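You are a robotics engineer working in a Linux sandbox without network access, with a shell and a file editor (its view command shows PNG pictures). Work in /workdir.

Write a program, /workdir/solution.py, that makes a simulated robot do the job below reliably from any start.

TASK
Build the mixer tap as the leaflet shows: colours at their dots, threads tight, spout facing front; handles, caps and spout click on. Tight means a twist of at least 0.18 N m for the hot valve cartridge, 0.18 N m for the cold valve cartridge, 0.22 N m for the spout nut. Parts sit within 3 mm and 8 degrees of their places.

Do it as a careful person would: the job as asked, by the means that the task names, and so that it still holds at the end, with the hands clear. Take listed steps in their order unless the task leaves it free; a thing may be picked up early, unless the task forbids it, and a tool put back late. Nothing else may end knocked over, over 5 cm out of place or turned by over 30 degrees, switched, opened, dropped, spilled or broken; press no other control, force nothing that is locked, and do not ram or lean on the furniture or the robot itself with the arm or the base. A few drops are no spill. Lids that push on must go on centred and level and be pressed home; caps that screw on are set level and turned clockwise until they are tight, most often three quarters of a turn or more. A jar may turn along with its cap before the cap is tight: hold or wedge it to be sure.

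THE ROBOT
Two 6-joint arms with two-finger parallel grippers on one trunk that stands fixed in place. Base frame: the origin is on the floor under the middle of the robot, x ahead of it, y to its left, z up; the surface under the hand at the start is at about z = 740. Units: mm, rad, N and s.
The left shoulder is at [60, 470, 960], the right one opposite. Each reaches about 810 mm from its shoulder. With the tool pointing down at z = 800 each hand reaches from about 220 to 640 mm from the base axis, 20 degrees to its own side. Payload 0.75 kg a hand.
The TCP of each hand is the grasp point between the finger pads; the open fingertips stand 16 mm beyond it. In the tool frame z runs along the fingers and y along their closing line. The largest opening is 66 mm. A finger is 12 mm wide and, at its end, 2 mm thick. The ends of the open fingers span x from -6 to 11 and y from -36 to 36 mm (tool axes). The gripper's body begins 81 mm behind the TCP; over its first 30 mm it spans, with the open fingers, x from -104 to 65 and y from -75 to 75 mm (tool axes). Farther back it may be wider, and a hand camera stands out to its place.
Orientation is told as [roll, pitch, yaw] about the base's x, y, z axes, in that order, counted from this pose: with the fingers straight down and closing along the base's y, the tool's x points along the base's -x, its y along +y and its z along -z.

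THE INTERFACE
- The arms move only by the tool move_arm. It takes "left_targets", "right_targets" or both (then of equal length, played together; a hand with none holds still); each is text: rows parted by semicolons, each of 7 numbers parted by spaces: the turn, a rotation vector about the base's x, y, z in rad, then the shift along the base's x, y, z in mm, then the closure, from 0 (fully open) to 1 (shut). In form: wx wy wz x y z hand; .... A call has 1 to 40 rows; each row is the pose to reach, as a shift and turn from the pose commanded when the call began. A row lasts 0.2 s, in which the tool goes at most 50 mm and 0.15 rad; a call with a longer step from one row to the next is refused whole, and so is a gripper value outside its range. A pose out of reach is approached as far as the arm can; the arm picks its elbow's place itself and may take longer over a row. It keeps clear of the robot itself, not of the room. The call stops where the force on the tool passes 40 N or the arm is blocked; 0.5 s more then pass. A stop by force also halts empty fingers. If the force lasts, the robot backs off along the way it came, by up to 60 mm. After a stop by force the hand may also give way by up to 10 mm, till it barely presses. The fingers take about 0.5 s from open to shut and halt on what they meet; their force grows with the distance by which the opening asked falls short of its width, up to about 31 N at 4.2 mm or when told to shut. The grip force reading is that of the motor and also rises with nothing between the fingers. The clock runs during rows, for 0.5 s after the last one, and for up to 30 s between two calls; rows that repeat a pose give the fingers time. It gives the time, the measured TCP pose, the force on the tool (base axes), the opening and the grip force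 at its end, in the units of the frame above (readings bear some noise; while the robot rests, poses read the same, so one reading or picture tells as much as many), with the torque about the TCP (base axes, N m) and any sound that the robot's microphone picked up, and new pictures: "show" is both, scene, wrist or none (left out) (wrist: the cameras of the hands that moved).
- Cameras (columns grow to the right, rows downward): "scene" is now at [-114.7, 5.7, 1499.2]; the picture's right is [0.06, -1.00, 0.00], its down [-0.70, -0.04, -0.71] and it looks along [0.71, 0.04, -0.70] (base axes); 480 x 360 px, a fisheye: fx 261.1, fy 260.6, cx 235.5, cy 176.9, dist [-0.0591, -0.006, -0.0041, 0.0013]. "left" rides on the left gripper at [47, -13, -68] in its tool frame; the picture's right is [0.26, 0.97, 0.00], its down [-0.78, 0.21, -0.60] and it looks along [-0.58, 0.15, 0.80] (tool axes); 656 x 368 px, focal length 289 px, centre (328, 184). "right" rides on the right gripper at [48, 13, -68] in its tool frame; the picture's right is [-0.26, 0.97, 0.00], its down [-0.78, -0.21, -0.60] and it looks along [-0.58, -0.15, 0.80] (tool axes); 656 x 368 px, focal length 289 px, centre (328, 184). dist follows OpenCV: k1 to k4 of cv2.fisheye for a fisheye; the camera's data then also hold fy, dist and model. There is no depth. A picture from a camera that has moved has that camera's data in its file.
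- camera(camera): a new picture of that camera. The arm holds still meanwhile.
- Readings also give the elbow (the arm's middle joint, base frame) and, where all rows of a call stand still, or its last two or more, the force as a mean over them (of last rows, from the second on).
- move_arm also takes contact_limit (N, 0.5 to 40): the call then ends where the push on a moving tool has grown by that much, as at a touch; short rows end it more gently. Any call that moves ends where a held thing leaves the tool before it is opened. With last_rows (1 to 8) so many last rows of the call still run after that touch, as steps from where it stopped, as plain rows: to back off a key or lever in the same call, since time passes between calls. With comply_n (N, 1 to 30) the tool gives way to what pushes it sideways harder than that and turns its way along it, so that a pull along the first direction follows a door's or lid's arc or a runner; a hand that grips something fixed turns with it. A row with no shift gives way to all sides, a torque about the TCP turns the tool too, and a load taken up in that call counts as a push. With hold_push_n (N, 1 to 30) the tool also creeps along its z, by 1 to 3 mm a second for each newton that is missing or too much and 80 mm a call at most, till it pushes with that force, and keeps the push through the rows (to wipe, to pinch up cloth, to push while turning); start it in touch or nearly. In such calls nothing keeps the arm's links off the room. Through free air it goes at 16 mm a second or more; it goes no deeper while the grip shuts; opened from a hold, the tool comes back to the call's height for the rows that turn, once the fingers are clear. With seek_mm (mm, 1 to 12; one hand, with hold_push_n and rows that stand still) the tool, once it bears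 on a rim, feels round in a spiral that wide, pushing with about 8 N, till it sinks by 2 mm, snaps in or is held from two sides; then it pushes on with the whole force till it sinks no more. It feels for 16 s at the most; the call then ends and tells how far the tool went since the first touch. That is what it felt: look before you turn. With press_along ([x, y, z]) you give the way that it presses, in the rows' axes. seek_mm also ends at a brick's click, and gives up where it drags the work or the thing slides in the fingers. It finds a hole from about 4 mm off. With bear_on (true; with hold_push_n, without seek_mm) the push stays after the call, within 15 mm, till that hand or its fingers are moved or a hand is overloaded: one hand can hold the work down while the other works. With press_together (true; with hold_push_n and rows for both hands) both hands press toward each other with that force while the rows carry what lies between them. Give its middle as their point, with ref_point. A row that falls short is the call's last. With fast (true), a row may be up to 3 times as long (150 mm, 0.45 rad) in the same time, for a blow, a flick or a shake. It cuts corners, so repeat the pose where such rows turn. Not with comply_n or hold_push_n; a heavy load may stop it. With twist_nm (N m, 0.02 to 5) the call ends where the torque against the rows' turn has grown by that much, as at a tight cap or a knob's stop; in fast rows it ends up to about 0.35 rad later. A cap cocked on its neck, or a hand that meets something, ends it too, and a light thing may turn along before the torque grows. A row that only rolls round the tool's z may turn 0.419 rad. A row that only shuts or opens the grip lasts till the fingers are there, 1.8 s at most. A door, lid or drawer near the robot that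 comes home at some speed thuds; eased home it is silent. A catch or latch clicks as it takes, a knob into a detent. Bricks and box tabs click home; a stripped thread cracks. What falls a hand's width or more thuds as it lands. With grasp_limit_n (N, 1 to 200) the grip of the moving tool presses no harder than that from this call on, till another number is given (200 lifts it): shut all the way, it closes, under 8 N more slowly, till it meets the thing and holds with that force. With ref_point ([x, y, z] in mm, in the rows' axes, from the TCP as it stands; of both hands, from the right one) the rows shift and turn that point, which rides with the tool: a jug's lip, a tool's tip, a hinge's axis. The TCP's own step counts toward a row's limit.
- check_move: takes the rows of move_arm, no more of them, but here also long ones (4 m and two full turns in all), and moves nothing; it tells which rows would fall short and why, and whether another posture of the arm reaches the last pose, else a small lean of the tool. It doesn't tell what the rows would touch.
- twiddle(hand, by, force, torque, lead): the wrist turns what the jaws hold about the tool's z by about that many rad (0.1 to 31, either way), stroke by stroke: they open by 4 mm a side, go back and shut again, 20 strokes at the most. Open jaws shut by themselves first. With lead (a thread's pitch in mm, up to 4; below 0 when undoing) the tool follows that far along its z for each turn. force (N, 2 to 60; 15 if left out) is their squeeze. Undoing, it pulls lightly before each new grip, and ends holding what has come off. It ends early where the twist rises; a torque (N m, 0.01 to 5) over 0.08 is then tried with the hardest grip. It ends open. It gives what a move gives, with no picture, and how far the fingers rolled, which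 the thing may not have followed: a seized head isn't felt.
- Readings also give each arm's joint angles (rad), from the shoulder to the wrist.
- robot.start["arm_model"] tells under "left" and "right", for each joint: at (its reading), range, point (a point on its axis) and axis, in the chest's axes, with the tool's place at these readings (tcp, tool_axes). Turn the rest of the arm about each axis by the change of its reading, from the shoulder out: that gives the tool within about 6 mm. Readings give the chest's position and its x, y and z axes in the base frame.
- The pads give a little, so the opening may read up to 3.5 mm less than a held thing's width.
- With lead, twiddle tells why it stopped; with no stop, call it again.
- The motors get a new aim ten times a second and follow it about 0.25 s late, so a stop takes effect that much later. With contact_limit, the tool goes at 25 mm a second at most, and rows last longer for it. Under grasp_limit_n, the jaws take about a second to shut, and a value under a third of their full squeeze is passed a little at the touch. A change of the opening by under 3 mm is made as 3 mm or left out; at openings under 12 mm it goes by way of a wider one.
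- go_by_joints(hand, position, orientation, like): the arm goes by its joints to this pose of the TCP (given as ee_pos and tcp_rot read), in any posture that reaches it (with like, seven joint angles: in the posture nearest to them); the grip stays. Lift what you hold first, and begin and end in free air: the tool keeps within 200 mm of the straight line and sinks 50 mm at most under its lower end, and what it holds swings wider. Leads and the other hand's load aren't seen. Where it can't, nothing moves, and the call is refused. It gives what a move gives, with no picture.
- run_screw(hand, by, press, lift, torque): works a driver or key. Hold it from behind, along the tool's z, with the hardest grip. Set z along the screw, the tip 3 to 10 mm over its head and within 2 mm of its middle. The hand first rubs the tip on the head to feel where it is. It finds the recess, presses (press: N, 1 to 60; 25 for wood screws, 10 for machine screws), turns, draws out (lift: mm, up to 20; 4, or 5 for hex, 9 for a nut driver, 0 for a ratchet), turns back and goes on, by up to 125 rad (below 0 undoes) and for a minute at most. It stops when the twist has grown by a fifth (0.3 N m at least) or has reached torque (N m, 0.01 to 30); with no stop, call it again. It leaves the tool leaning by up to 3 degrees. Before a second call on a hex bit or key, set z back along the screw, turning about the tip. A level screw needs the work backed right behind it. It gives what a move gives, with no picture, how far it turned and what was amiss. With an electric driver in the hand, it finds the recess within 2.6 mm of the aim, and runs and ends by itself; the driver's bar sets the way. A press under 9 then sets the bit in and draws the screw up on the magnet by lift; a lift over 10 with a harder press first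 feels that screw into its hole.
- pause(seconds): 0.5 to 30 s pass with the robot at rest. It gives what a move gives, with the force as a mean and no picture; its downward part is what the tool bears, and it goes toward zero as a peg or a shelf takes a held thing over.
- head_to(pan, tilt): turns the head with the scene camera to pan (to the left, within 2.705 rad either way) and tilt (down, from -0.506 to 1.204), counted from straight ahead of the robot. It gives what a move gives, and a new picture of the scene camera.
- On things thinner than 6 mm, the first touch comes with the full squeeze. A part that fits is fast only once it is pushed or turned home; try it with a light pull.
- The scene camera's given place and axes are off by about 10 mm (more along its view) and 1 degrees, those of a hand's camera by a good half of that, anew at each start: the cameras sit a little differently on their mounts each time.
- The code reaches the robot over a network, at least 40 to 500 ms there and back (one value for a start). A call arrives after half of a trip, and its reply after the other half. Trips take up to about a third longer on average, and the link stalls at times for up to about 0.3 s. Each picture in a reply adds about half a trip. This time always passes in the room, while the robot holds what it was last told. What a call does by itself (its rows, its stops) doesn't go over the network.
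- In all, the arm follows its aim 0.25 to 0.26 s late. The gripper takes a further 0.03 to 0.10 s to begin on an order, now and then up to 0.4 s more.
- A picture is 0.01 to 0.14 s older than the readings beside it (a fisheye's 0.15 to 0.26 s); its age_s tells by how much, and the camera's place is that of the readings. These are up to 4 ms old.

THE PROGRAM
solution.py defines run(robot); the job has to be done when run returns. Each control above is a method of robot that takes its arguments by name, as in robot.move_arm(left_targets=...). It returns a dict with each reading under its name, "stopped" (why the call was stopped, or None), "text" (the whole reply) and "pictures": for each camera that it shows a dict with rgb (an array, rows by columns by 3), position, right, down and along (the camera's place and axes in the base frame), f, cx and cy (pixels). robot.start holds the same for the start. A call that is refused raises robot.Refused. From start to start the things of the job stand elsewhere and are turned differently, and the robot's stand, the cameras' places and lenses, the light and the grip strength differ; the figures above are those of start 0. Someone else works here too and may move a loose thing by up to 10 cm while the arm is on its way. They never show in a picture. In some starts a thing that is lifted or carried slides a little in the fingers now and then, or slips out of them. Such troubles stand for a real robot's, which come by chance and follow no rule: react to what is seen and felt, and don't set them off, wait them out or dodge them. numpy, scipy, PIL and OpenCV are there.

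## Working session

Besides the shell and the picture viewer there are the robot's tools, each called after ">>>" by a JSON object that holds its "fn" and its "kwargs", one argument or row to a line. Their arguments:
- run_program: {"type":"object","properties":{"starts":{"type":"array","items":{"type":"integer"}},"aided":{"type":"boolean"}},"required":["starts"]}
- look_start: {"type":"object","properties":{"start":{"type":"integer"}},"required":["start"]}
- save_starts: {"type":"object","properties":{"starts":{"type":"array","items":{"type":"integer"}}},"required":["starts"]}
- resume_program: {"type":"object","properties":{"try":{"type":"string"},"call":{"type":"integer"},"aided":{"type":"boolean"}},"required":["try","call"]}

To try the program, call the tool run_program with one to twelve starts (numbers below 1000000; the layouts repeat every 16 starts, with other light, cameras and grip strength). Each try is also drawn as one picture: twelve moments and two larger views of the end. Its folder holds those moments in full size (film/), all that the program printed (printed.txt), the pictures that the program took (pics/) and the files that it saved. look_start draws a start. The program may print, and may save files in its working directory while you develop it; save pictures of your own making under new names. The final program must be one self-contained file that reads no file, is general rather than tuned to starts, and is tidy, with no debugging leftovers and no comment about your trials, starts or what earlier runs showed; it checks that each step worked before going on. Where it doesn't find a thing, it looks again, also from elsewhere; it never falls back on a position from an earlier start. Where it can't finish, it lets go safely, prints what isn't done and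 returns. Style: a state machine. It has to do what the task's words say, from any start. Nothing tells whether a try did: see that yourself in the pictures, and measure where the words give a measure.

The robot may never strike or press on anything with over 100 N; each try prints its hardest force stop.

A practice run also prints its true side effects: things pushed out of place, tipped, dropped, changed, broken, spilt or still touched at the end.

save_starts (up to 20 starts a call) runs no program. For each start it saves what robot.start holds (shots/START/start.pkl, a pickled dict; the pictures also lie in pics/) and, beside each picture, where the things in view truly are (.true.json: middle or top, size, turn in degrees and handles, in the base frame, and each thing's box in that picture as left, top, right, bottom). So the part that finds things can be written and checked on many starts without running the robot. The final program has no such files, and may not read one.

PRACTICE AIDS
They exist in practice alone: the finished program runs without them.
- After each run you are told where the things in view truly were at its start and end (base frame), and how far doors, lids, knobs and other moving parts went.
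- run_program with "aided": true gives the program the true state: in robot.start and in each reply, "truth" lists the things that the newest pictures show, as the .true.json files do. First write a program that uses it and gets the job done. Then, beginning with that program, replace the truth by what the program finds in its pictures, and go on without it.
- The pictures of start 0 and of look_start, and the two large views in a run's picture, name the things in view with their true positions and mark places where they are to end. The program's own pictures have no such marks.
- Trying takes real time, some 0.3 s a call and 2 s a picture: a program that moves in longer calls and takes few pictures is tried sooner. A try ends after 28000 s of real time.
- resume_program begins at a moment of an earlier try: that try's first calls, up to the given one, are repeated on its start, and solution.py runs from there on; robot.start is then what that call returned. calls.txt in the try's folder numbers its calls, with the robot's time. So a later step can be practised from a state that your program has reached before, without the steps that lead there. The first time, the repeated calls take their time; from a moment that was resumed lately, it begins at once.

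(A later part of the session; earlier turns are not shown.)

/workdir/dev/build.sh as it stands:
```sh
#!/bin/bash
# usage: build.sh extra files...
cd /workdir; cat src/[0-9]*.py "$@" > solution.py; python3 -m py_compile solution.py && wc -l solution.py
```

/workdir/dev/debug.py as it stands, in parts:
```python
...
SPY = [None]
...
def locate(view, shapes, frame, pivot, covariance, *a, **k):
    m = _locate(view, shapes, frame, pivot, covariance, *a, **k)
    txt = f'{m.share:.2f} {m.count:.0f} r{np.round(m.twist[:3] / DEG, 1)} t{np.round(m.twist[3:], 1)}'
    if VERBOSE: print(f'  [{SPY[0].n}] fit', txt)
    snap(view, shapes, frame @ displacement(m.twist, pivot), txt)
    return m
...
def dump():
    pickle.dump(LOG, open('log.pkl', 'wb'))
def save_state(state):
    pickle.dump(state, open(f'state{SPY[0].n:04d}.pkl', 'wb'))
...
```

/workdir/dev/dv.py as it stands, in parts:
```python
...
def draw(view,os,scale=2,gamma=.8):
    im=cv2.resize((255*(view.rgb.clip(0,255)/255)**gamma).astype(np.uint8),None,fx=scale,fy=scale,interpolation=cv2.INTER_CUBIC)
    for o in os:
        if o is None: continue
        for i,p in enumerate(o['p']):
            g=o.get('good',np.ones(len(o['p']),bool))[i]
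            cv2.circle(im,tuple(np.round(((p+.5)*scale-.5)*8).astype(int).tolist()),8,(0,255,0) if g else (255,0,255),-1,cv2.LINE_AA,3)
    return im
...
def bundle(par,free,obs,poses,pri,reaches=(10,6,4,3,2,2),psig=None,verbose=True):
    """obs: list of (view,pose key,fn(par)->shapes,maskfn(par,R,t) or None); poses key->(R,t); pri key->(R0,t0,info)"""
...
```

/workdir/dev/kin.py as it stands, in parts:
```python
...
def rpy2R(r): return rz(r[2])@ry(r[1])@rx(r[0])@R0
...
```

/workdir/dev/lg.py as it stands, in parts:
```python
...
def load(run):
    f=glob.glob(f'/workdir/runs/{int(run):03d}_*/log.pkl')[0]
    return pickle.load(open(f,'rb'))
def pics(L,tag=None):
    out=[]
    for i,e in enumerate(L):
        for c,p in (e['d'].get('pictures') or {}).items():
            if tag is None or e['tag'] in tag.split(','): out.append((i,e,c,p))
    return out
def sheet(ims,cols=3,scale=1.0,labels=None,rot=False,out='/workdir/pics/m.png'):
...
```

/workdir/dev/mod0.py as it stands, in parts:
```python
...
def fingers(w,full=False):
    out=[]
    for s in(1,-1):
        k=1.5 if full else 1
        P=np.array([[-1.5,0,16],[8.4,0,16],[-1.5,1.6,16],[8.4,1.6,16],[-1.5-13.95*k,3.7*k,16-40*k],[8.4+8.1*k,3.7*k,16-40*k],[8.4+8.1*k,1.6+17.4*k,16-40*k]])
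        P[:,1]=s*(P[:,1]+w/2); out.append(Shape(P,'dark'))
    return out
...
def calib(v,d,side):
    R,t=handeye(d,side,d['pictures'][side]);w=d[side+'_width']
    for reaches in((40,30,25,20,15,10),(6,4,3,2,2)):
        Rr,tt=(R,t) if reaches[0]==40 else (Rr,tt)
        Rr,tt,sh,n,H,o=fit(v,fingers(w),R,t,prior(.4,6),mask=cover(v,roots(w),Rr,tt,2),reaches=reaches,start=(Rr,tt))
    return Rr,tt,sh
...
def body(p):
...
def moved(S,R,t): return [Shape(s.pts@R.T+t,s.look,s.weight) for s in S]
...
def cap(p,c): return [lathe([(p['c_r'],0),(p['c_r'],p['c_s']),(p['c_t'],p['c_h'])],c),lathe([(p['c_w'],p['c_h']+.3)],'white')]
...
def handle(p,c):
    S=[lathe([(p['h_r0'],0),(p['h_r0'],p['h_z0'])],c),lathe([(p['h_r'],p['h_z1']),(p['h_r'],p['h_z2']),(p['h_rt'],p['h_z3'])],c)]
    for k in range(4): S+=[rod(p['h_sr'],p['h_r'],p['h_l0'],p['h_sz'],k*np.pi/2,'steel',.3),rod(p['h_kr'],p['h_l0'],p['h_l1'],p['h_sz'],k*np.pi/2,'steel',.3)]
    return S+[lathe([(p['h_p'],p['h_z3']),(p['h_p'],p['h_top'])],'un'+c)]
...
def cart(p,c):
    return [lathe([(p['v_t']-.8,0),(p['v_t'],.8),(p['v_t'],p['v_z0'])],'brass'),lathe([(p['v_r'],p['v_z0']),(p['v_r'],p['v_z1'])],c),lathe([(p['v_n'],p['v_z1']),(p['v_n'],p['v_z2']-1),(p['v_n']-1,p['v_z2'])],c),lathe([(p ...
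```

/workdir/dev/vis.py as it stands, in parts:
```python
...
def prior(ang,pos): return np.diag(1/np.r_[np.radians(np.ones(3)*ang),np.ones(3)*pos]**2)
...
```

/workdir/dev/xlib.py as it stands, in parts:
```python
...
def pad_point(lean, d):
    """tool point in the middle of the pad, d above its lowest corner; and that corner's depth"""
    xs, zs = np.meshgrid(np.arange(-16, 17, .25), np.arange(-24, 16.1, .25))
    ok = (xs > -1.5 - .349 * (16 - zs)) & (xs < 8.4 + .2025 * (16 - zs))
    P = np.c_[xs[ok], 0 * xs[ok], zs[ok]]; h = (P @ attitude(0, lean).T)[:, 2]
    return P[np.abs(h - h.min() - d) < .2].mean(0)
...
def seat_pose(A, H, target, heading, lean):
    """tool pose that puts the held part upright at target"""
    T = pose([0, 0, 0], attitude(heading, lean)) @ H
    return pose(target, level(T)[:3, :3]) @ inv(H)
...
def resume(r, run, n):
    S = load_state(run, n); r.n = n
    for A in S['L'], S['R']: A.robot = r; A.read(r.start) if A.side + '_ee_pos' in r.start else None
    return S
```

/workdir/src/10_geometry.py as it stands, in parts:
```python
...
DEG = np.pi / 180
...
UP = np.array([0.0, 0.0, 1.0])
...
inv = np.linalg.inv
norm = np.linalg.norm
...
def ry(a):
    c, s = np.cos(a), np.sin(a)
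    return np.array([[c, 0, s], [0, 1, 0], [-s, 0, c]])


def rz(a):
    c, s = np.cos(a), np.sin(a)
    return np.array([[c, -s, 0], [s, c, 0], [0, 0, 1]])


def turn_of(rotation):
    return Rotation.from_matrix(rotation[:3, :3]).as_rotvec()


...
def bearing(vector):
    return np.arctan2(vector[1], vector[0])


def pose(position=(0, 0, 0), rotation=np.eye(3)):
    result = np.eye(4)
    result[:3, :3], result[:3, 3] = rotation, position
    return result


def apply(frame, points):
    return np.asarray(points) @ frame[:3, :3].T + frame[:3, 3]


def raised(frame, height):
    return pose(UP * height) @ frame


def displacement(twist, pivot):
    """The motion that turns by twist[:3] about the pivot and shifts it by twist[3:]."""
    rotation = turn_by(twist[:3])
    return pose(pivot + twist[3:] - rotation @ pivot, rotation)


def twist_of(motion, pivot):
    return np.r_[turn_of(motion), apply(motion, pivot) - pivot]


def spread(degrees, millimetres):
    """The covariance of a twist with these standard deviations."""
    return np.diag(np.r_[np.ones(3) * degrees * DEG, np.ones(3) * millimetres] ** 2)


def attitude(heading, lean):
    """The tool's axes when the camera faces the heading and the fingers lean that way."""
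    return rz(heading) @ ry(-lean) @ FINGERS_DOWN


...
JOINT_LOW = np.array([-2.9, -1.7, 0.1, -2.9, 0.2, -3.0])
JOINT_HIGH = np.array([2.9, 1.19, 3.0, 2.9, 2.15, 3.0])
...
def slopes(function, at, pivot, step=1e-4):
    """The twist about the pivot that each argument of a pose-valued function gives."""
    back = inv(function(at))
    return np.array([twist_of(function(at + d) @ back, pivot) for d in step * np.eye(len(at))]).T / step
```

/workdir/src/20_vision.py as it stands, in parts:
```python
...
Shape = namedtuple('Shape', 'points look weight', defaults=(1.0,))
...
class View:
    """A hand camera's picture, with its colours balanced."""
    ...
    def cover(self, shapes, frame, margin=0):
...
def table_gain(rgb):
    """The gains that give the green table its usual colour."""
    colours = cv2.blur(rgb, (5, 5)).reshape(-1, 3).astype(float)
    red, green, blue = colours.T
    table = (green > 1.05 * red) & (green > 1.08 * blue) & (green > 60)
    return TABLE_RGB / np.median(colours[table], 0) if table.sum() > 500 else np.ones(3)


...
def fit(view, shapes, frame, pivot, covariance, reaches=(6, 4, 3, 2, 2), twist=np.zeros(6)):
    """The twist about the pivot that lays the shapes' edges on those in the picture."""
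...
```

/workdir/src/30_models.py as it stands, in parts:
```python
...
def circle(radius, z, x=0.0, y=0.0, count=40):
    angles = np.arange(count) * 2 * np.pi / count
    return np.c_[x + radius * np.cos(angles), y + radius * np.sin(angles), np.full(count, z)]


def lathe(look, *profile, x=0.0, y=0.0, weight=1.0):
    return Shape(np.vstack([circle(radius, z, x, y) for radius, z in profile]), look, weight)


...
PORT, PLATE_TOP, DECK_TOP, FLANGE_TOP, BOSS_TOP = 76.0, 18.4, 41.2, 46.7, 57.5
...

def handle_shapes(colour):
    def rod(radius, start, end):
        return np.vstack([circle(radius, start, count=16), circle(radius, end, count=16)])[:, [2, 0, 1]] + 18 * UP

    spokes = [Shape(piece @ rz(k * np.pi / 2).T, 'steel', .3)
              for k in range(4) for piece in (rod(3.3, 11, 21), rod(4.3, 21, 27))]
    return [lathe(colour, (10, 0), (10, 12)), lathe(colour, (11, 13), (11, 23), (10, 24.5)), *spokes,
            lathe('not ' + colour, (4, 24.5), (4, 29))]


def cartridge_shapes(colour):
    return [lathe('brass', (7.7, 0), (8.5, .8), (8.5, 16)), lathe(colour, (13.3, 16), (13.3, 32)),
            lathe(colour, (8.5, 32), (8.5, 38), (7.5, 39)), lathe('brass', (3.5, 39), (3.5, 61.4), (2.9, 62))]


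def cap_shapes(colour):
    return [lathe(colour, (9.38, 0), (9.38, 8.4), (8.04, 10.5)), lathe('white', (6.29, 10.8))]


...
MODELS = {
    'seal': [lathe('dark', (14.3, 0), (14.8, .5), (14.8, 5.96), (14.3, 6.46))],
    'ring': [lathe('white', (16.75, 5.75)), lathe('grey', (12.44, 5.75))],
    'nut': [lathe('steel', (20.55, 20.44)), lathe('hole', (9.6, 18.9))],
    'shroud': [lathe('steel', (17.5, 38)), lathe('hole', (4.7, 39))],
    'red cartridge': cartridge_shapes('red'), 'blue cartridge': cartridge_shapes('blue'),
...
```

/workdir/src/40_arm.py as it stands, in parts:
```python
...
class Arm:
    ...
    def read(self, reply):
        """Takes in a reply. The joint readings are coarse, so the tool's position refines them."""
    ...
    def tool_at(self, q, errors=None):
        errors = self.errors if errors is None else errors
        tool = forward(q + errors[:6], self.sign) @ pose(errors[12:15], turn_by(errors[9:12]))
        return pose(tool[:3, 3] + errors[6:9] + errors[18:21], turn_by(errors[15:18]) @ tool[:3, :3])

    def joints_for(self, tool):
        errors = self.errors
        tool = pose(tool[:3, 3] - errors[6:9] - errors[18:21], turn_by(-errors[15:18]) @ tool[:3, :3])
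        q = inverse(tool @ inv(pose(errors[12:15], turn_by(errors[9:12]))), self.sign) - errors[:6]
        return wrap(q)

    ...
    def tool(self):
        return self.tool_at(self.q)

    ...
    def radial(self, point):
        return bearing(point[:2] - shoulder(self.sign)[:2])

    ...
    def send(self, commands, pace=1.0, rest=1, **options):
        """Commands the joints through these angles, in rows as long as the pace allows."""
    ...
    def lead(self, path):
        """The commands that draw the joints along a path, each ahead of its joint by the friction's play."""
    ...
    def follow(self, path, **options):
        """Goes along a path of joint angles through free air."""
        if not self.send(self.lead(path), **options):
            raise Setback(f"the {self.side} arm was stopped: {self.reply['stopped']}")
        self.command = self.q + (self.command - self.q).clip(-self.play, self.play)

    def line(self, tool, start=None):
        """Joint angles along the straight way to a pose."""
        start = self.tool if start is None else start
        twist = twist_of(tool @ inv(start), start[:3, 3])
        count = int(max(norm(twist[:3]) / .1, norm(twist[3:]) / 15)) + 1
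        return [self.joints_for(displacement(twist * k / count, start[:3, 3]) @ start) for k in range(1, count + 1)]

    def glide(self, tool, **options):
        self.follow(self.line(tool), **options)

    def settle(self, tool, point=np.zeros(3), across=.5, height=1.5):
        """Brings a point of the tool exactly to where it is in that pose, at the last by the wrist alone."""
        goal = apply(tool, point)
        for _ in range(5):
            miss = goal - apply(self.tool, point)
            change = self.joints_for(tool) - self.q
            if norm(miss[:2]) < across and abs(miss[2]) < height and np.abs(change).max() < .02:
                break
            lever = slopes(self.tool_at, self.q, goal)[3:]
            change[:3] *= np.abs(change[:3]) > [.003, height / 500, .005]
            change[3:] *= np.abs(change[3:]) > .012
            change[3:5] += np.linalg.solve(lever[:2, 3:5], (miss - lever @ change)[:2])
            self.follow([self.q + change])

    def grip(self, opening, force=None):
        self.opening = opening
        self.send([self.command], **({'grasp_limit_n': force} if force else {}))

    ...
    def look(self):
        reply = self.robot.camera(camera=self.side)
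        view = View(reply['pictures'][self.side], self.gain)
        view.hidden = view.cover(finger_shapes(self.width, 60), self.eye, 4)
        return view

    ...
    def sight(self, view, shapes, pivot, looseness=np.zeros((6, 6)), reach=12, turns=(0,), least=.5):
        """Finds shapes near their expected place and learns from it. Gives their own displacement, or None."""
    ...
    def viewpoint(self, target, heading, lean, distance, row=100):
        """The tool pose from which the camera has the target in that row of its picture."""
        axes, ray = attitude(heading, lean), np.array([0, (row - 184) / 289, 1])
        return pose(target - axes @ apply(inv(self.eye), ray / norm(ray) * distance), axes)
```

View /workdir/pics/m1.png

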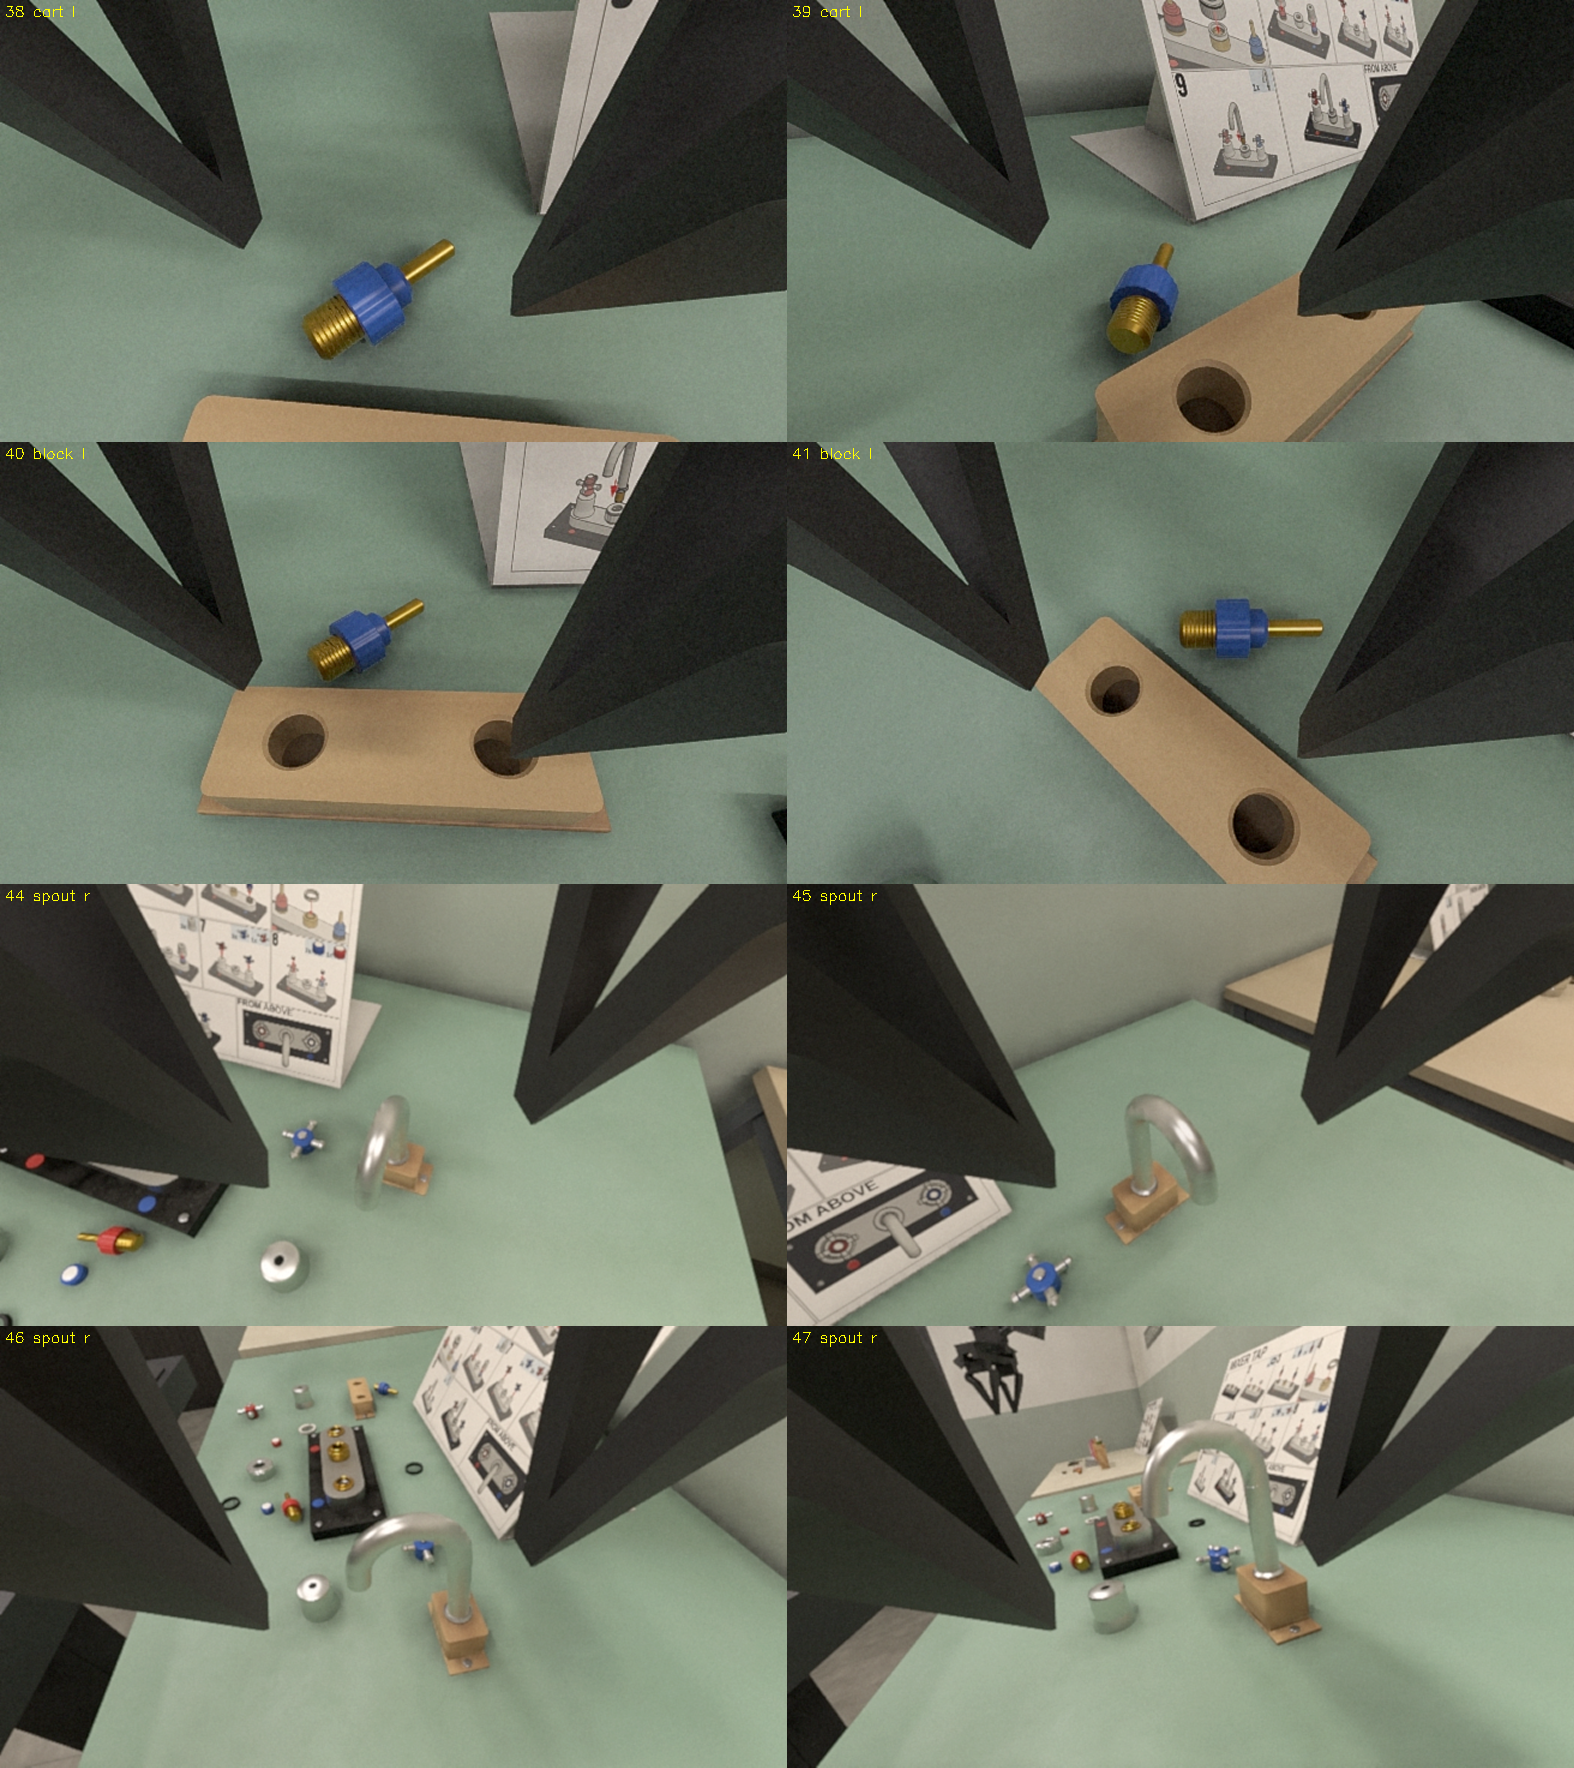

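View /workdir/pics/m.png

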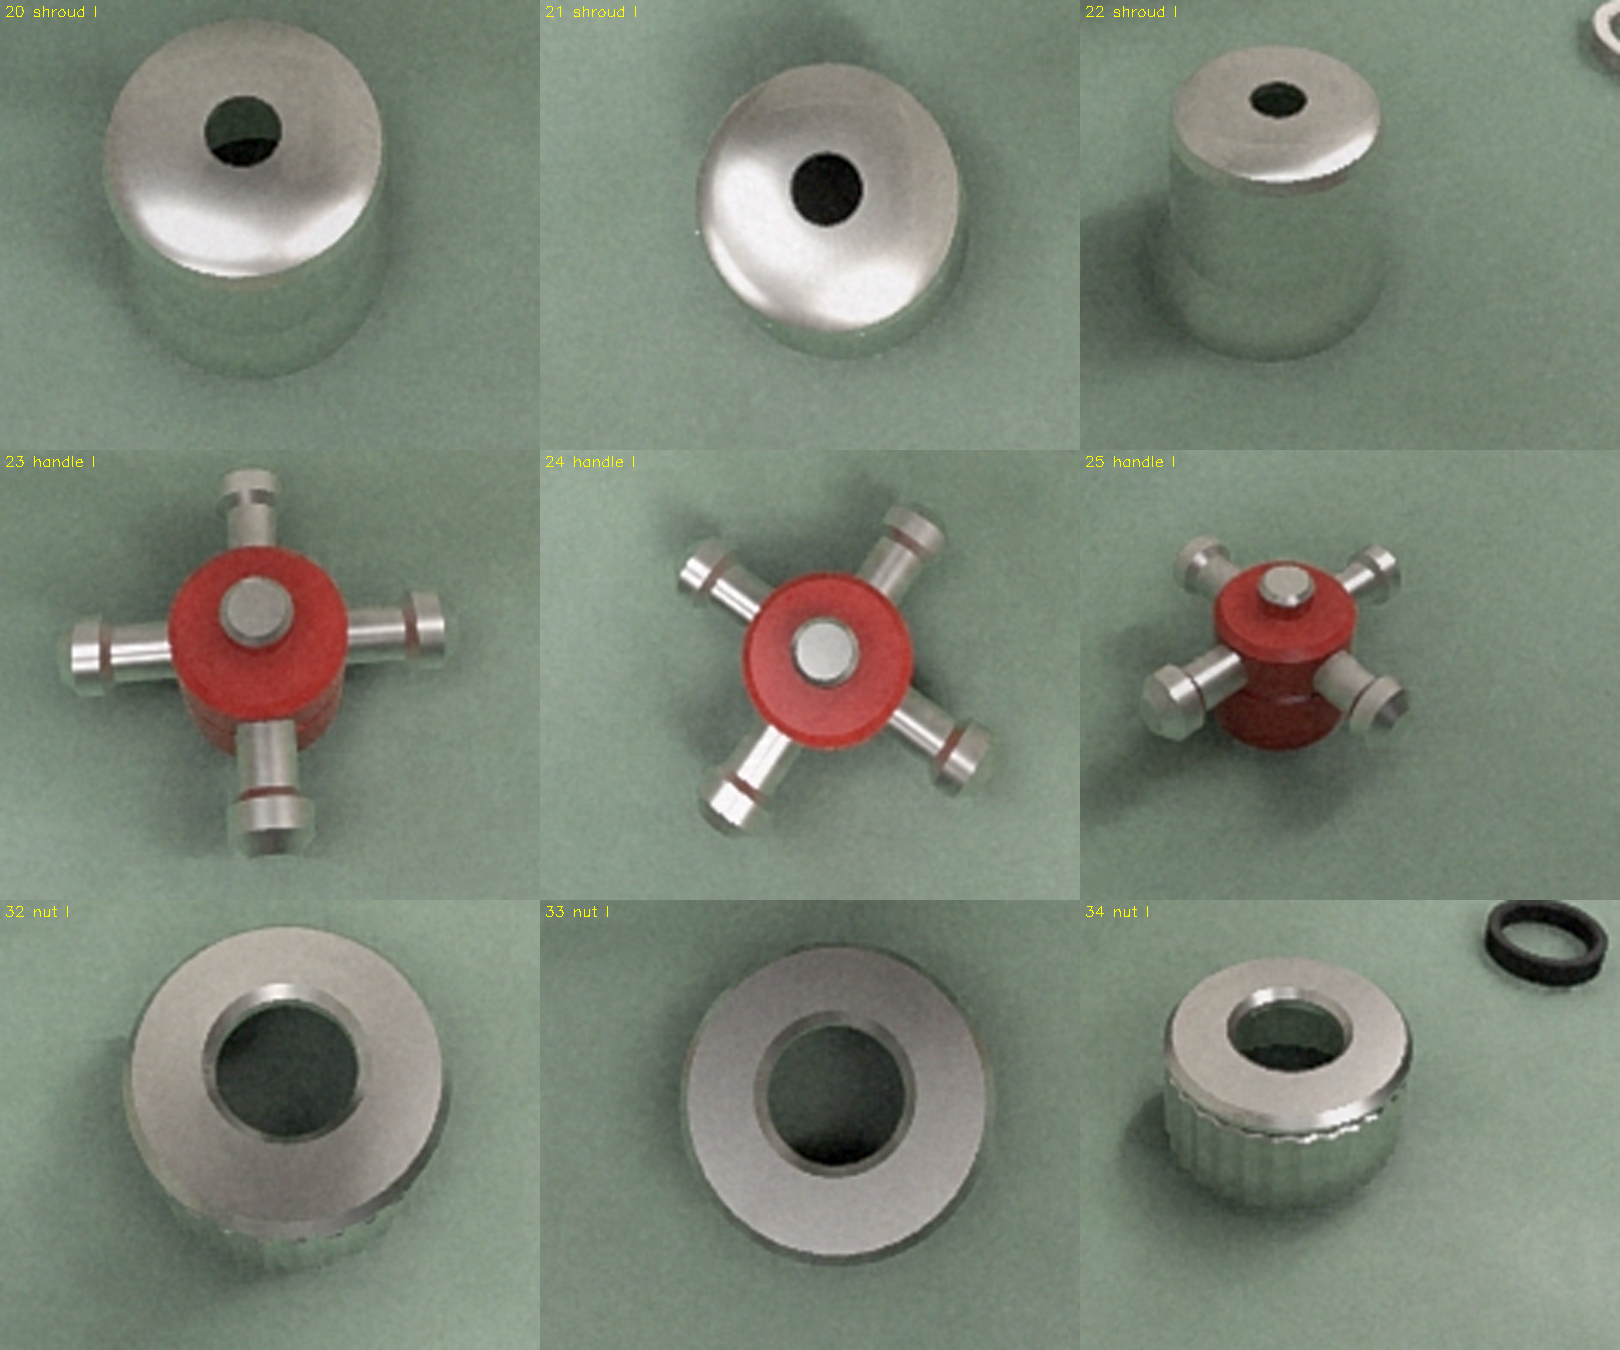

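```bash
cd /workdir/dev; cat > t15.py <<'EOF'
from mod0 import *
from scipy.optimize import least_squares
L=load(4);L5=load(5)
p=L5[3]['d']['pictures']['left'];gain=table_gain(p['rgb']);Rh,th,sh=calib(View(p,gain),L5[3]['d'],'left')
par,poses=pickle.load(open('ba2.pkl','rb'))
def qof(d): return ik(d['left_ee_pos'],rpy2R(d['left_tcp_rot']),1)
D=[(i,qof(L[i]['d']),R.T@Rh,R.T@(th-t)) for i,(R,t) in poses.items() if L[i]['tag'] in('body','port')]
def model(x,q):
    p,R=fk(q+x[:6],1)
    return p+R@x[6:9]+x[9:12],R@rm(x[12:15])
def res(x):
    r=[]
    for i,q,R,p in D: pm,Rm=model(x,q);r+=list(p-pm)+list(rv(Rm.T@R)*200)
    return np.r_[r,x[6:9]*1,x[12:15]*100,x*.01]
X=least_squares(res,np.zeros(15)).x
def pred(i):
    pt,Rt=model(X,qof(L[i]['d']));R=Rh@Rt.T;return R,th-R@pt
par.update(n_z=19,u_r=19,u_h=34.5,u_z=39,u_i=4.7,u_r2=15,u_h2=36.5,h_r0=11,h_z0=4,h_r=11,h_z1=10,h_z2=23,h_rt=10,h_z3=24.5,h_sr=3.3,h_kr=4.8,h_l0=21,h_l1=26,h_sz=17,h_p=4,h_top=29,hax=316,hay=438,haa=5,
 v_t=9.5,v_z0=16,v_r=13.3,v_z1=32,v_n=8.5,v_z2=39,v_s=3.5,v_z3=62,vax=610,vay=436,vaa=-49,vaz=13.3,vab=0,shroudx=427,shroudy=458)
T=['seal','seal2','ring','cap','cap2','nut','shroud','ha','va']
psig={k+a:.3 for k in T for a in'xy'};psig.update(cr=.01,cz=.01,gr=.01,gz=.01,vaz=.3,vab=1,vaa=1,u_z=.3,h_top=.3,v_z3=.3)
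def shroud(p): return [lathe([(p['u_r'],p['u_h']),(p['u_i'],p['u_z'])],'steel'),lathe([(p['u_i'],p['u_z'])],'hole')]
def part(p,k):
    S={'se':seal,'ri':ring,'nu':nut,'sh':shroud,'ca':lambda p:cap(p,'red' if k=='cap' else 'blue'),'ha':lambda p:handle(p,'red'),'hb':lambda p:handle(p,'blue'),'va':lambda p:cart(p,'blue')}[k[:2]](p)
    if k=='va':
        R=rz(np.radians(p['vaa']))@ry(np.radians(90-p['vab']));return moved(S,R,np.array([p['vax'],p['vay'],740+p['vaz']])-R@[0,0,31])
    return moved(S,rz(np.radians(p.get(k+'a',0))),np.array([p[k+'x'],p[k+'y'],740]))
def bodyw(p): return moved(body(p),rz(p['byaw']/200),np.array([p['bx'],p['by'],740]))
def scene(p): return sum([part(p,k) for k in T],[])+bodyw(p)
V={i:View(p,gain) for i,e,c,p in pics(L) if c=='left'}
M=cover(V[2],fingers(66,True),Rh,th,4)
obs=[];pri={};poses={}
for i in V:
    R,t=poses[i]=pred(i);c=-R.T@t
    A=np.eye(6);A[3:,:3]=np.cross(np.eye(3),c).T
    pri[i]=(R,t,A.T@prior(.15,.6)@A);obs.append((V[i],i,scene,lambda *a:M))
free=[k for k in par if k not in('s_ri','u_r2','u_h2','hbx','hby','hba','shroud2x','shroud2y')]
par,poses,O=bundle(par,free,obs,poses,pri,(8,6,5,4,3,3,2,2),psig)
pickle.dump((par,poses),open('ba3.pkl','wb'))
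sheet([draw(o[0],[oo],2)[40:380,480:840] for o,oo in zip(obs,O) if o[1] in(20,21,22,23,24,25,32,33,34,38,39,40,41)],5,1.0)
EOF
python3 t15.py
```

```text
8 med 0.213; 6 med 0.188; 5 med 0.179; 4 med 0.173; 3 med 0.167; 3 med 0.165; 2 med 0.158; 2 med 0.156; 
 px0=-54.47(0.03), px1=49.18(0.03), py=134.26(0.06), pz=18.42(0.03), sx0=-41.88(0.04), sx1=37.05(0.04), sy=121.92(0.06), sr=4.37(0.02), sz=20.60(0.03), dr=8.20(0.02), dz=19.46(0.03), dx=-41.95(0.03), dy=75.97(0.04), kr=28.16(0.01), kh=76.40(0.04), kz=41.18(0.02), oy=76.00(0.04), fr=14.45(0.01), fz=46.70(0.03), cr=11.00(0.01), cz=49.49(0.01), br=16.76(0.02), bz=57.52(0.03), gr=11.70(0.01), gz=60.21(0.01), bx=489.77(0.09), by=149.98(0.09), byaw=0.30(0.07), s_ro=14.81(0.02), s_h=6.37(0.06), g_ro=16.76(0.02), g_ri=12.44(0.02), g_h=5.68(0.04), c_r=9.40(0.02), c_h=10.46(0.04), c_w=6.28(0.02), c_s=8.24(0.11), c_t=7.95(0.06), n_r=20.55(0.02), n_h=20.32(0.05), n_i=9.64(0.02), u_r=17.44(0.03), u_h=36.53(0.13), u_i=4.75(0.03), u_z=38.31(0.13), sealx=603.00(0.12), sealy=140.06(0.11), seal2x=308.49(0.10), seal2y=134.01(0.10), ringx=431.93(0.08), ringy=334.18(0.08), capx=373.05(0.08), capy=298.62(0.08), cap2x=369.34(0.10), cap2y=101.15(0.10), nutx=352.96(0.08), nuty=205.06(0.08), shroudx=426.31(0.14), shroudy=457.93(0.11), n_z=18.74(0.06), h_r0=12.40(0.06), h_z0=5.54(0.73), h_r=12.53(0.05), h_z1=21.09(0.32), h_z2=21.60(0.24), h_rt=7.67(0.33), h_z3=26.74(0.26), h_sr=2.25(0.06), h_kr=3.02(0.09), h_l0=22.03(0.25), h_l1=25.55(0.10), h_sz=19.11(0.17), h_p=4.78(0.05), h_top=28.69(0.26), hax=315.15(0.12), hay=438.17(0.12), haa=4.78(0.16), v_t=8.46(0.04), v_z0=15.59(0.10), v_r=13.24(0.04), v_z1=28.32(0.12), v_n=8.65(0.07), v_z2=36.02(0.13), v_s=3.49(0.03), v_z3=60.76(0.15), vax=609.97(0.15), vay=435.26(0.15), vaa=-49.15(0.13), vaz=12.78(0.11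), vab=0.26(0.18)
```

View /workdir/pics/m.png

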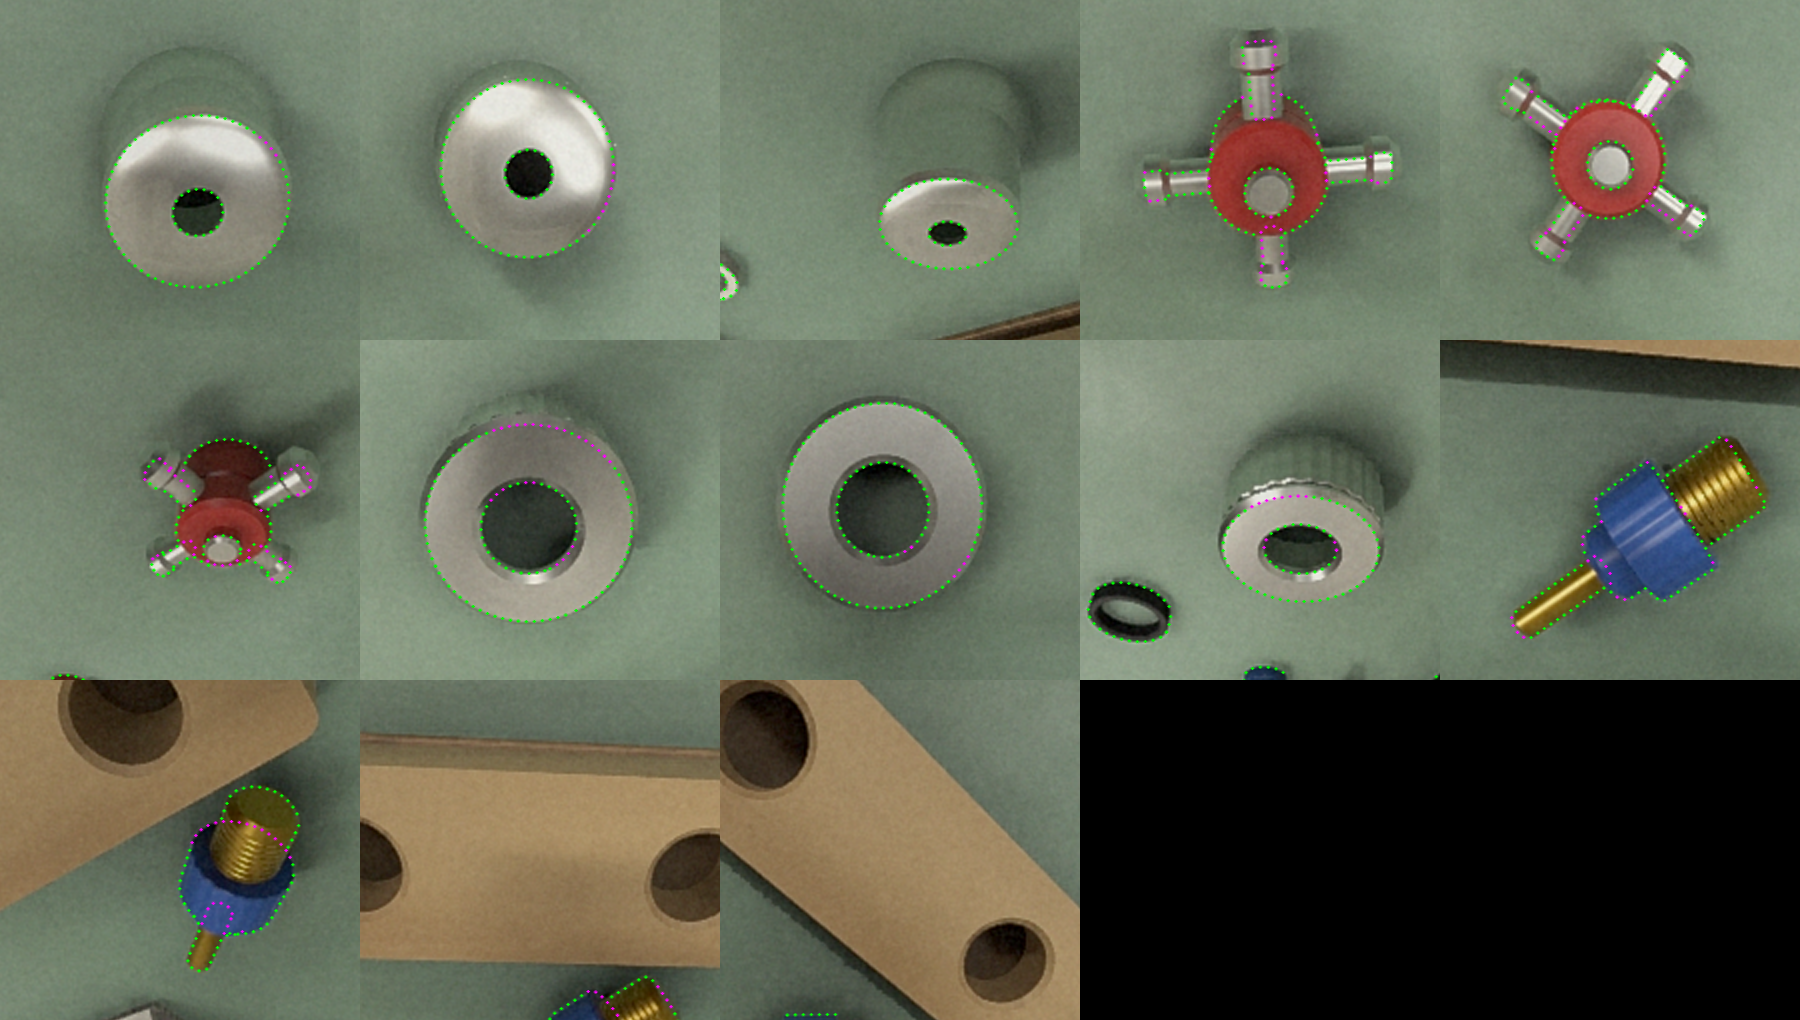

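```bash
cd /workdir; python3 - <<'EOF'
import re
s=open('src/30_models.py').read()
a=s.index('def handle_shapes');b=s.index('def cap_shapes')
s=s[:a]+'''def handle_shapes(colour):
    def rod(radius, start, end):
        return np.vstack([circle(radius, start, count=16), circle(radius, end, count=16)])[:, [2, 0, 1]] + 18 * UP

    spokes = [Shape(piece @ rz(k * np.pi / 2).T, 'steel', .2)
              for k in range(4) for piece in (rod(3.2, 10, 22), rod(4, 22, 26))]
    return [lathe(colour, (12.4, 0), (12.4, 3)), lathe(colour, (9, 5), (9, 20), weight=0), *spokes,
            lathe(colour, (12.5, 21.5), (12.5, 22.5), (11, 24.5)), lathe('not ' + colour, (4.7, 24.5), (4.7, 28.5))]


def cartridge_shapes(colour):
    return [lathe('brass', (7.6, 0), (8.5, .9), (8.5, 15.6)), lathe(colour, (13.25, 15.6), (13.25, 28.3)),
            lathe(colour, (8.65, 28.3), (8.65, 35), (7.65, 36)), lathe('brass', (3.5, 36), (3.5, 60.4), (2.9, 61))]


'''+s[b:]
s=s.replace("lathe('steel', (20.55, 20.44)), lathe('hole', (9.6, 18.9))","lathe('steel', (20.55, 20.35)), lathe('hole', (9.64, 18.8))")
s=s.replace("[lathe('steel', (17.5, 38)), lathe('hole', (4.7, 39))]","[lathe('steel', (17.45, 36.6), (4.75, 38.4)), lathe('hole', (4.75, 38.4))]")
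open('src/30_models.py','w').write(s)
s=open('src/40_arm.py').read()
a=s.index('    def settle');b=s.index('    def grip')
s=s[:a]+'''    def steer(self, tool, point, **options):
        """A small exact move: the shoulder lowers a point of the tool, and the wrist keeps it over its place."""
        goal = apply(tool, point)
        miss = twist_of(tool @ inv(self.tool), apply(self.tool, point))
        miss[5] = min(miss[5], 0)
        weights = np.r_[10, 10, 10, 1, 1, 1.0]
        lever = slopes(self.tool_at, self.q, goal) * weights[:, None]
        change, used = np.zeros(6), [1, 3, 4, 5]
        change[used] = np.linalg.lstsq(lever[:, used], miss * weights, rcond=None)[0]
        command = self.lead([self.q + change])[0]
        command[1] = self.command[1] + max(change[1], 0)
        return self.send([command], **{'pace': .1, **options})

    def miss(self, tool, point):
        return apply(self.tool, point) - apply(tool, point)

    def settle(self, tool, point, across=.6, height=.7):
        for _ in range(4):
            miss = self.miss(tool, point)
            if norm(miss[:2]) < across and miss[2] < height:
                break
            self.steer(tool, point)

'''+s[b:]
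open('src/40_arm.py','w').write(s)
s=open('dev/xlib.py').read()
s+='''
def shapes_of(kind, T, cam):
    S = MODELS[kind]
    if 'cartridge' in kind and inv(cam @ T)[2, 3] < 22: S = S[::-1]
    return moved(S, T)
def lying(xy, d):
    """cartridge pose from knurl centre and spindle direction"""
    Rr = rz(d) @ ry(np.pi / 2); return pose(np.r_[xy[:2], 753.] - Rr @ [0, 0, 22], Rr)
def see_cart(A, kind, T, search=False):
    v = A.look()
    if search:
        c = apply(T, [0, 0, 31]); best = None
        for d in np.arange(0, 360, 20) * DEG:
            U = lying(c - 9 * np.array([np.cos(d), np.sin(d), 0]), d); m = fit(v, shapes_of(kind, U, A.camera), A.camera, c, spread([.1, .1, 10], [3, 3, .5]))
            if best is None or m.share * m.count > best[0]: best = m.share * m.count, displacement(m.twist, c) @ U
        T = best[1]
    D = A.sight(v, shapes_of(kind, T, A.camera), apply(T, [0, 0, 22]), spread([.3, .3, 5], [3, 3, .3]), 16)
    T = D @ T; print(kind, 'knurl at', apply(T, [0, 0, 22]), 'dir', round(bearing(T[:3, 2]) / DEG, 1), 'z', round(T[2, 2], 3)); return T
def in_hand(A, kind, H, v=None):
    v = v or A.look(); sh = shapes_of(kind, H, A.eye); c = apply(H, [0, 0, MID.get(kind.split()[-1], 3)])
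    m = locate(v, sh, A.eye, c, spread([1.5, 5, 1.5], [2, .5, 2]), 8)
    return displacement(m.twist, c) @ H, v
MID = dict(cartridge=22, nut=12, shroud=25, handle=18, cap=6)
def come(A, G, point=np.zeros(3), hs=(12, 4, 0)):
    A.glide(raised(G, hs[0]), pace=.4)
    for h in hs[1:]: A.steer(raised(G, h), point); print('    come', h, A.miss(G, point))
    A.settle(G, point); print('    end', A.miss(G, point), 'ang', turn_of(A.tool @ inv(G)) / DEG, SPY[0].n)
def reach_ok(A, T):
    q = A.joints_for(T); return norm(A.tool_at(q)[:3, 3] - T[:3, 3]) < 1 and q[2] > .45 and (q > JOINT_LOW).all() and (q < JOINT_HIGH).all()
def goto(A, T, z=880):
    a = raised(A.tool, max(0, z - A.tool[2, 3])); b = raised(T, max(0, z - T[2, 3])); assert reach_ok(A, T), A.joints_for(T)
    A.follow(A.line(a) + A.line(T, b))
'''
open('dev/xlib.py','w').write(s)
EOF
cat > dev/e4.py <<'EOF'
def side_grasp(C, heading, lean, at=22, low=6):
    Rr = attitude(heading, lean); c = apply(C, [0, 0, at]); return pose(c - Rr @ pad_point(lean, low), Rr)
def main(r):
    S = resume(r, 11, 94); L, R, B = S['L'], S['R'], S['B']
    kind = 'red cartridge'; C = lying(np.array([406, 80.]), 90 * DEG)
    goto(L, L.viewpoint(np.array([406, 89, 753.]), L.radial([406, 89]), 5 * DEG, 150)); C = see_cart(L, kind, C, True)
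    d = bearing(C[:3, 2])
    lam = 35 * DEG
    for h, lean in ((d, -lam), (d + np.pi, lam)):
        G = side_grasp(C, h, lean); print(reach_ok(L, G), L.joints_for(G))
    G = side_grasp(C, d + np.pi, lam); L.opening = 44
    goto(L, raised(G, 40)); C = see_cart(L, kind, C); G = side_grasp(C, d + np.pi, lam); come(L, G)
    L.grip(0, 200); print('w', L.width); H = inv(L.tool) @ C; L.glide(raised(L.tool, 60), pace=.4); H, _ = in_hand(L, kind, H); print(H)
    S['H'] = H; save_state(S)
    tg = apply(B, [0, PORT, 49.5])
    for hd in range(0, 360, 15):
        P = seat_pose(L, H, tg, hd * DEG, lam - np.pi / 2); print(hd, reach_ok(L, P), L.joints_for(P))
EOF
dev/build.sh dev/debug.py dev/xlib.py dev/e4.py; ls runs/011_start4 | head -30; tail -3 runs/011_start4/calls.txt | cut -c1-200
```

```text
784 solution.py
calls.txt
film
film.png
log.pkl
o0005_0.jpg
o0007_0.jpg
o0009_0.jpg
o0011_0.jpg
o0013_0.jpg
o0020_0.jpg
o0030_0.jpg
o0032_0.jpg
o0032_1.jpg
o0039_0.jpg
o0039_1.jpg
o0048_0.jpg
o0048_1.jpg
o0052_0.jpg
o0054_0.jpg
o0061_0.jpg
o0071_0.jpg
o0073_0.jpg
o0073_1.jpg
o0080_0.jpg
o0080_1.jpg
o0090_0.jpg
o0090_1.jpg
o0094_0.jpg
pics
printed.txt
92 105.7 s move_arm
93 107.0 s move_arm
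94 107.1 s camera
```

>>> {"fn": "resume_program", "kwargs": {
  "try": "011_start4",
  "call": 94,
  "aided": true
}}

```text
start 4: the program ran to its end; ended at 126 s after 14 calls; force stops 0; side effects: hk valve hot is still touched; picture: runs/012_start4/film.png
truly, at the start (base frame, mm): valve seal middle [309.0, 134.0, 743.0], turned 67.0 degrees; chrome shroud middle [427.0, 458.0, 759.0], turned 64.0 degrees; valve seal middle [604.0, 140.0, 743.0], turned -167.0 degrees; chrome shroud middle [441.0, -91.0, 759.0], turned 30.0 degrees; nylon gland ring middle [432.0, 334.0, 743.0], turned -37.0 degrees; spout nut middle [353.0, 205.0, 750.0], turned -152.0 degrees; swan neck spout middle [539.0, -160.0, 835.0], turned -90.0 degrees; hot valve cartridge middle [406.0, 89.0, 753.0], turned 13.0 degrees; cold valve cartridge middle [610.0, 436.0, 753.0], turned 131.0 degrees; hot cross handle middle [316.0, 438.0, 755.0], turned 5.0 degrees; cold cross handle middle [574.0, -44.0, 755.0], turned 0.0 degrees; hot index cap middle [373.0, 299.0, 746.0], turned -135.0 degrees; cold index cap middle [369.0, 101.0, 746.0], turned 8.0 degrees
truly, at the end (base frame, mm): chrome shroud middle [427.0, 458.0, 759.0], turned 64.0 degrees; valve seal middle [492.0, 73.0, 792.0], turned -177.0 degrees; chrome shroud middle [441.0, -91.0, 759.0], turned 30.0 degrees; spout nut middle [353.0, 205.0, 750.0], turned -152.0 degrees; swan neck spout middle [539.0, -160.0, 835.0], turned -90.0 degrees; hot valve cartridge middle [408.0, 90.0, 808.0], turned 11.0 degrees; hot cross handle middle [316.0, 438.0, 755.0], turned 5.0 degrees; cold cross handle middle [574.0, -44.0, 755.0], turned 0.0 degrees; leaflet middle [759.0, 165.0, 873.0], turned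 -88.0 degrees
  [96] fit 0.90 82 r[0.1 0.  0. ] t[0.  0.1 0.1]
red cartridge knurl at [407.89  80.97 753.11] dir 103.0 z 0.002
True [0.69 0.65 1.82 1.22 0.36 1.53]
True [ 0.69  0.65  1.8   1.17  0.38 -1.56]
  [98] fit 0.88 81 r[0.1 0.  0. ] t[0.3 0.5 0.6]
red cartridge knurl at [408.17  81.38 753.24] dir 103.0 z 0.003
    come 4 [ 0.42 -0.05  3.74]
    come 0 [ 0.5  -0.72  2.12]
    end [-1.03 -0.14 -2.66] ang [ 0.44 -0.19  0.33] 105
w 25.4
  [108] fit 0.69 82 r[-0.9  0.9 -1. ] t[ 1.4  0.3 -0.3]
[[  0.58  -0.01   0.81 -14.01]
 [ -0.    -1.    -0.01   0.01]
 [  0.81   0.    -0.58  21.94]
 [  0.     0.     0.     1.  ]]
0 False [0.37 1.42 0.19 0.51 2.37 0.66]
15 False [0.31 1.42 0.19 0.68 2.26 0.89]
30 False [0.25 1.23 0.57 0.74 1.98 0.94]
45 True [0.2  1.04 0.98 0.81 1.69 0.95]
60 True [0.16 0.89 1.28 0.92 1.45 0.97]
75 True [0.14 0.77 1.53 1.08 1.21 0.97]
90 True [0.15 0.67 1.75 1.28 0.99 0.94]
105 True [0.18 0.58 1.94 1.57 0.79 0.86]
120 True [0.26 0.52 2.1  1.97 0.63 0.69]
135 True [0.37 0.47 2.19 2.52 0.52 0.42]
150 False [ 0.5   0.46  2.23 -3.09  0.48  0.07]
165 True [ 0.64  0.47  2.19 -2.43  0.52 -0.29]
180 True [ 0.75  0.52  2.09 -1.88  0.63 -0.56]
195 True [ 0.82  0.58  1.94 -1.47  0.8  -0.72]
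210 True [ 0.86  0.67  1.75 -1.19  1.   -0.8 ]
225 True [ 0.86  0.77  1.53 -0.99  1.22 -0.83]
240 True [ 0.84  0.9   1.27 -0.84  1.45 -0.83]
255 True [ 0.8   1.04  0.97 -0.72  1.7  -0.81]
270 False [ 0.75  1.24  0.56 -0.65  1.99 -0.8 ]
285 False [ 0.7   1.42  0.19 -0.59  2.26 -0.75]
300 False [ 0.64  1.42  0.19 -0.42  2.37 -0.51]
315 False [ 0.57  1.42  0.19 -0.2   2.44 -0.24]
330 False [0.5  1.42 0.19 0.05 2.46 0.07]
345 False [0.43 1.42 0.19 0.29 2.44 0.38]
real 12 cpu 1 calls 108
```

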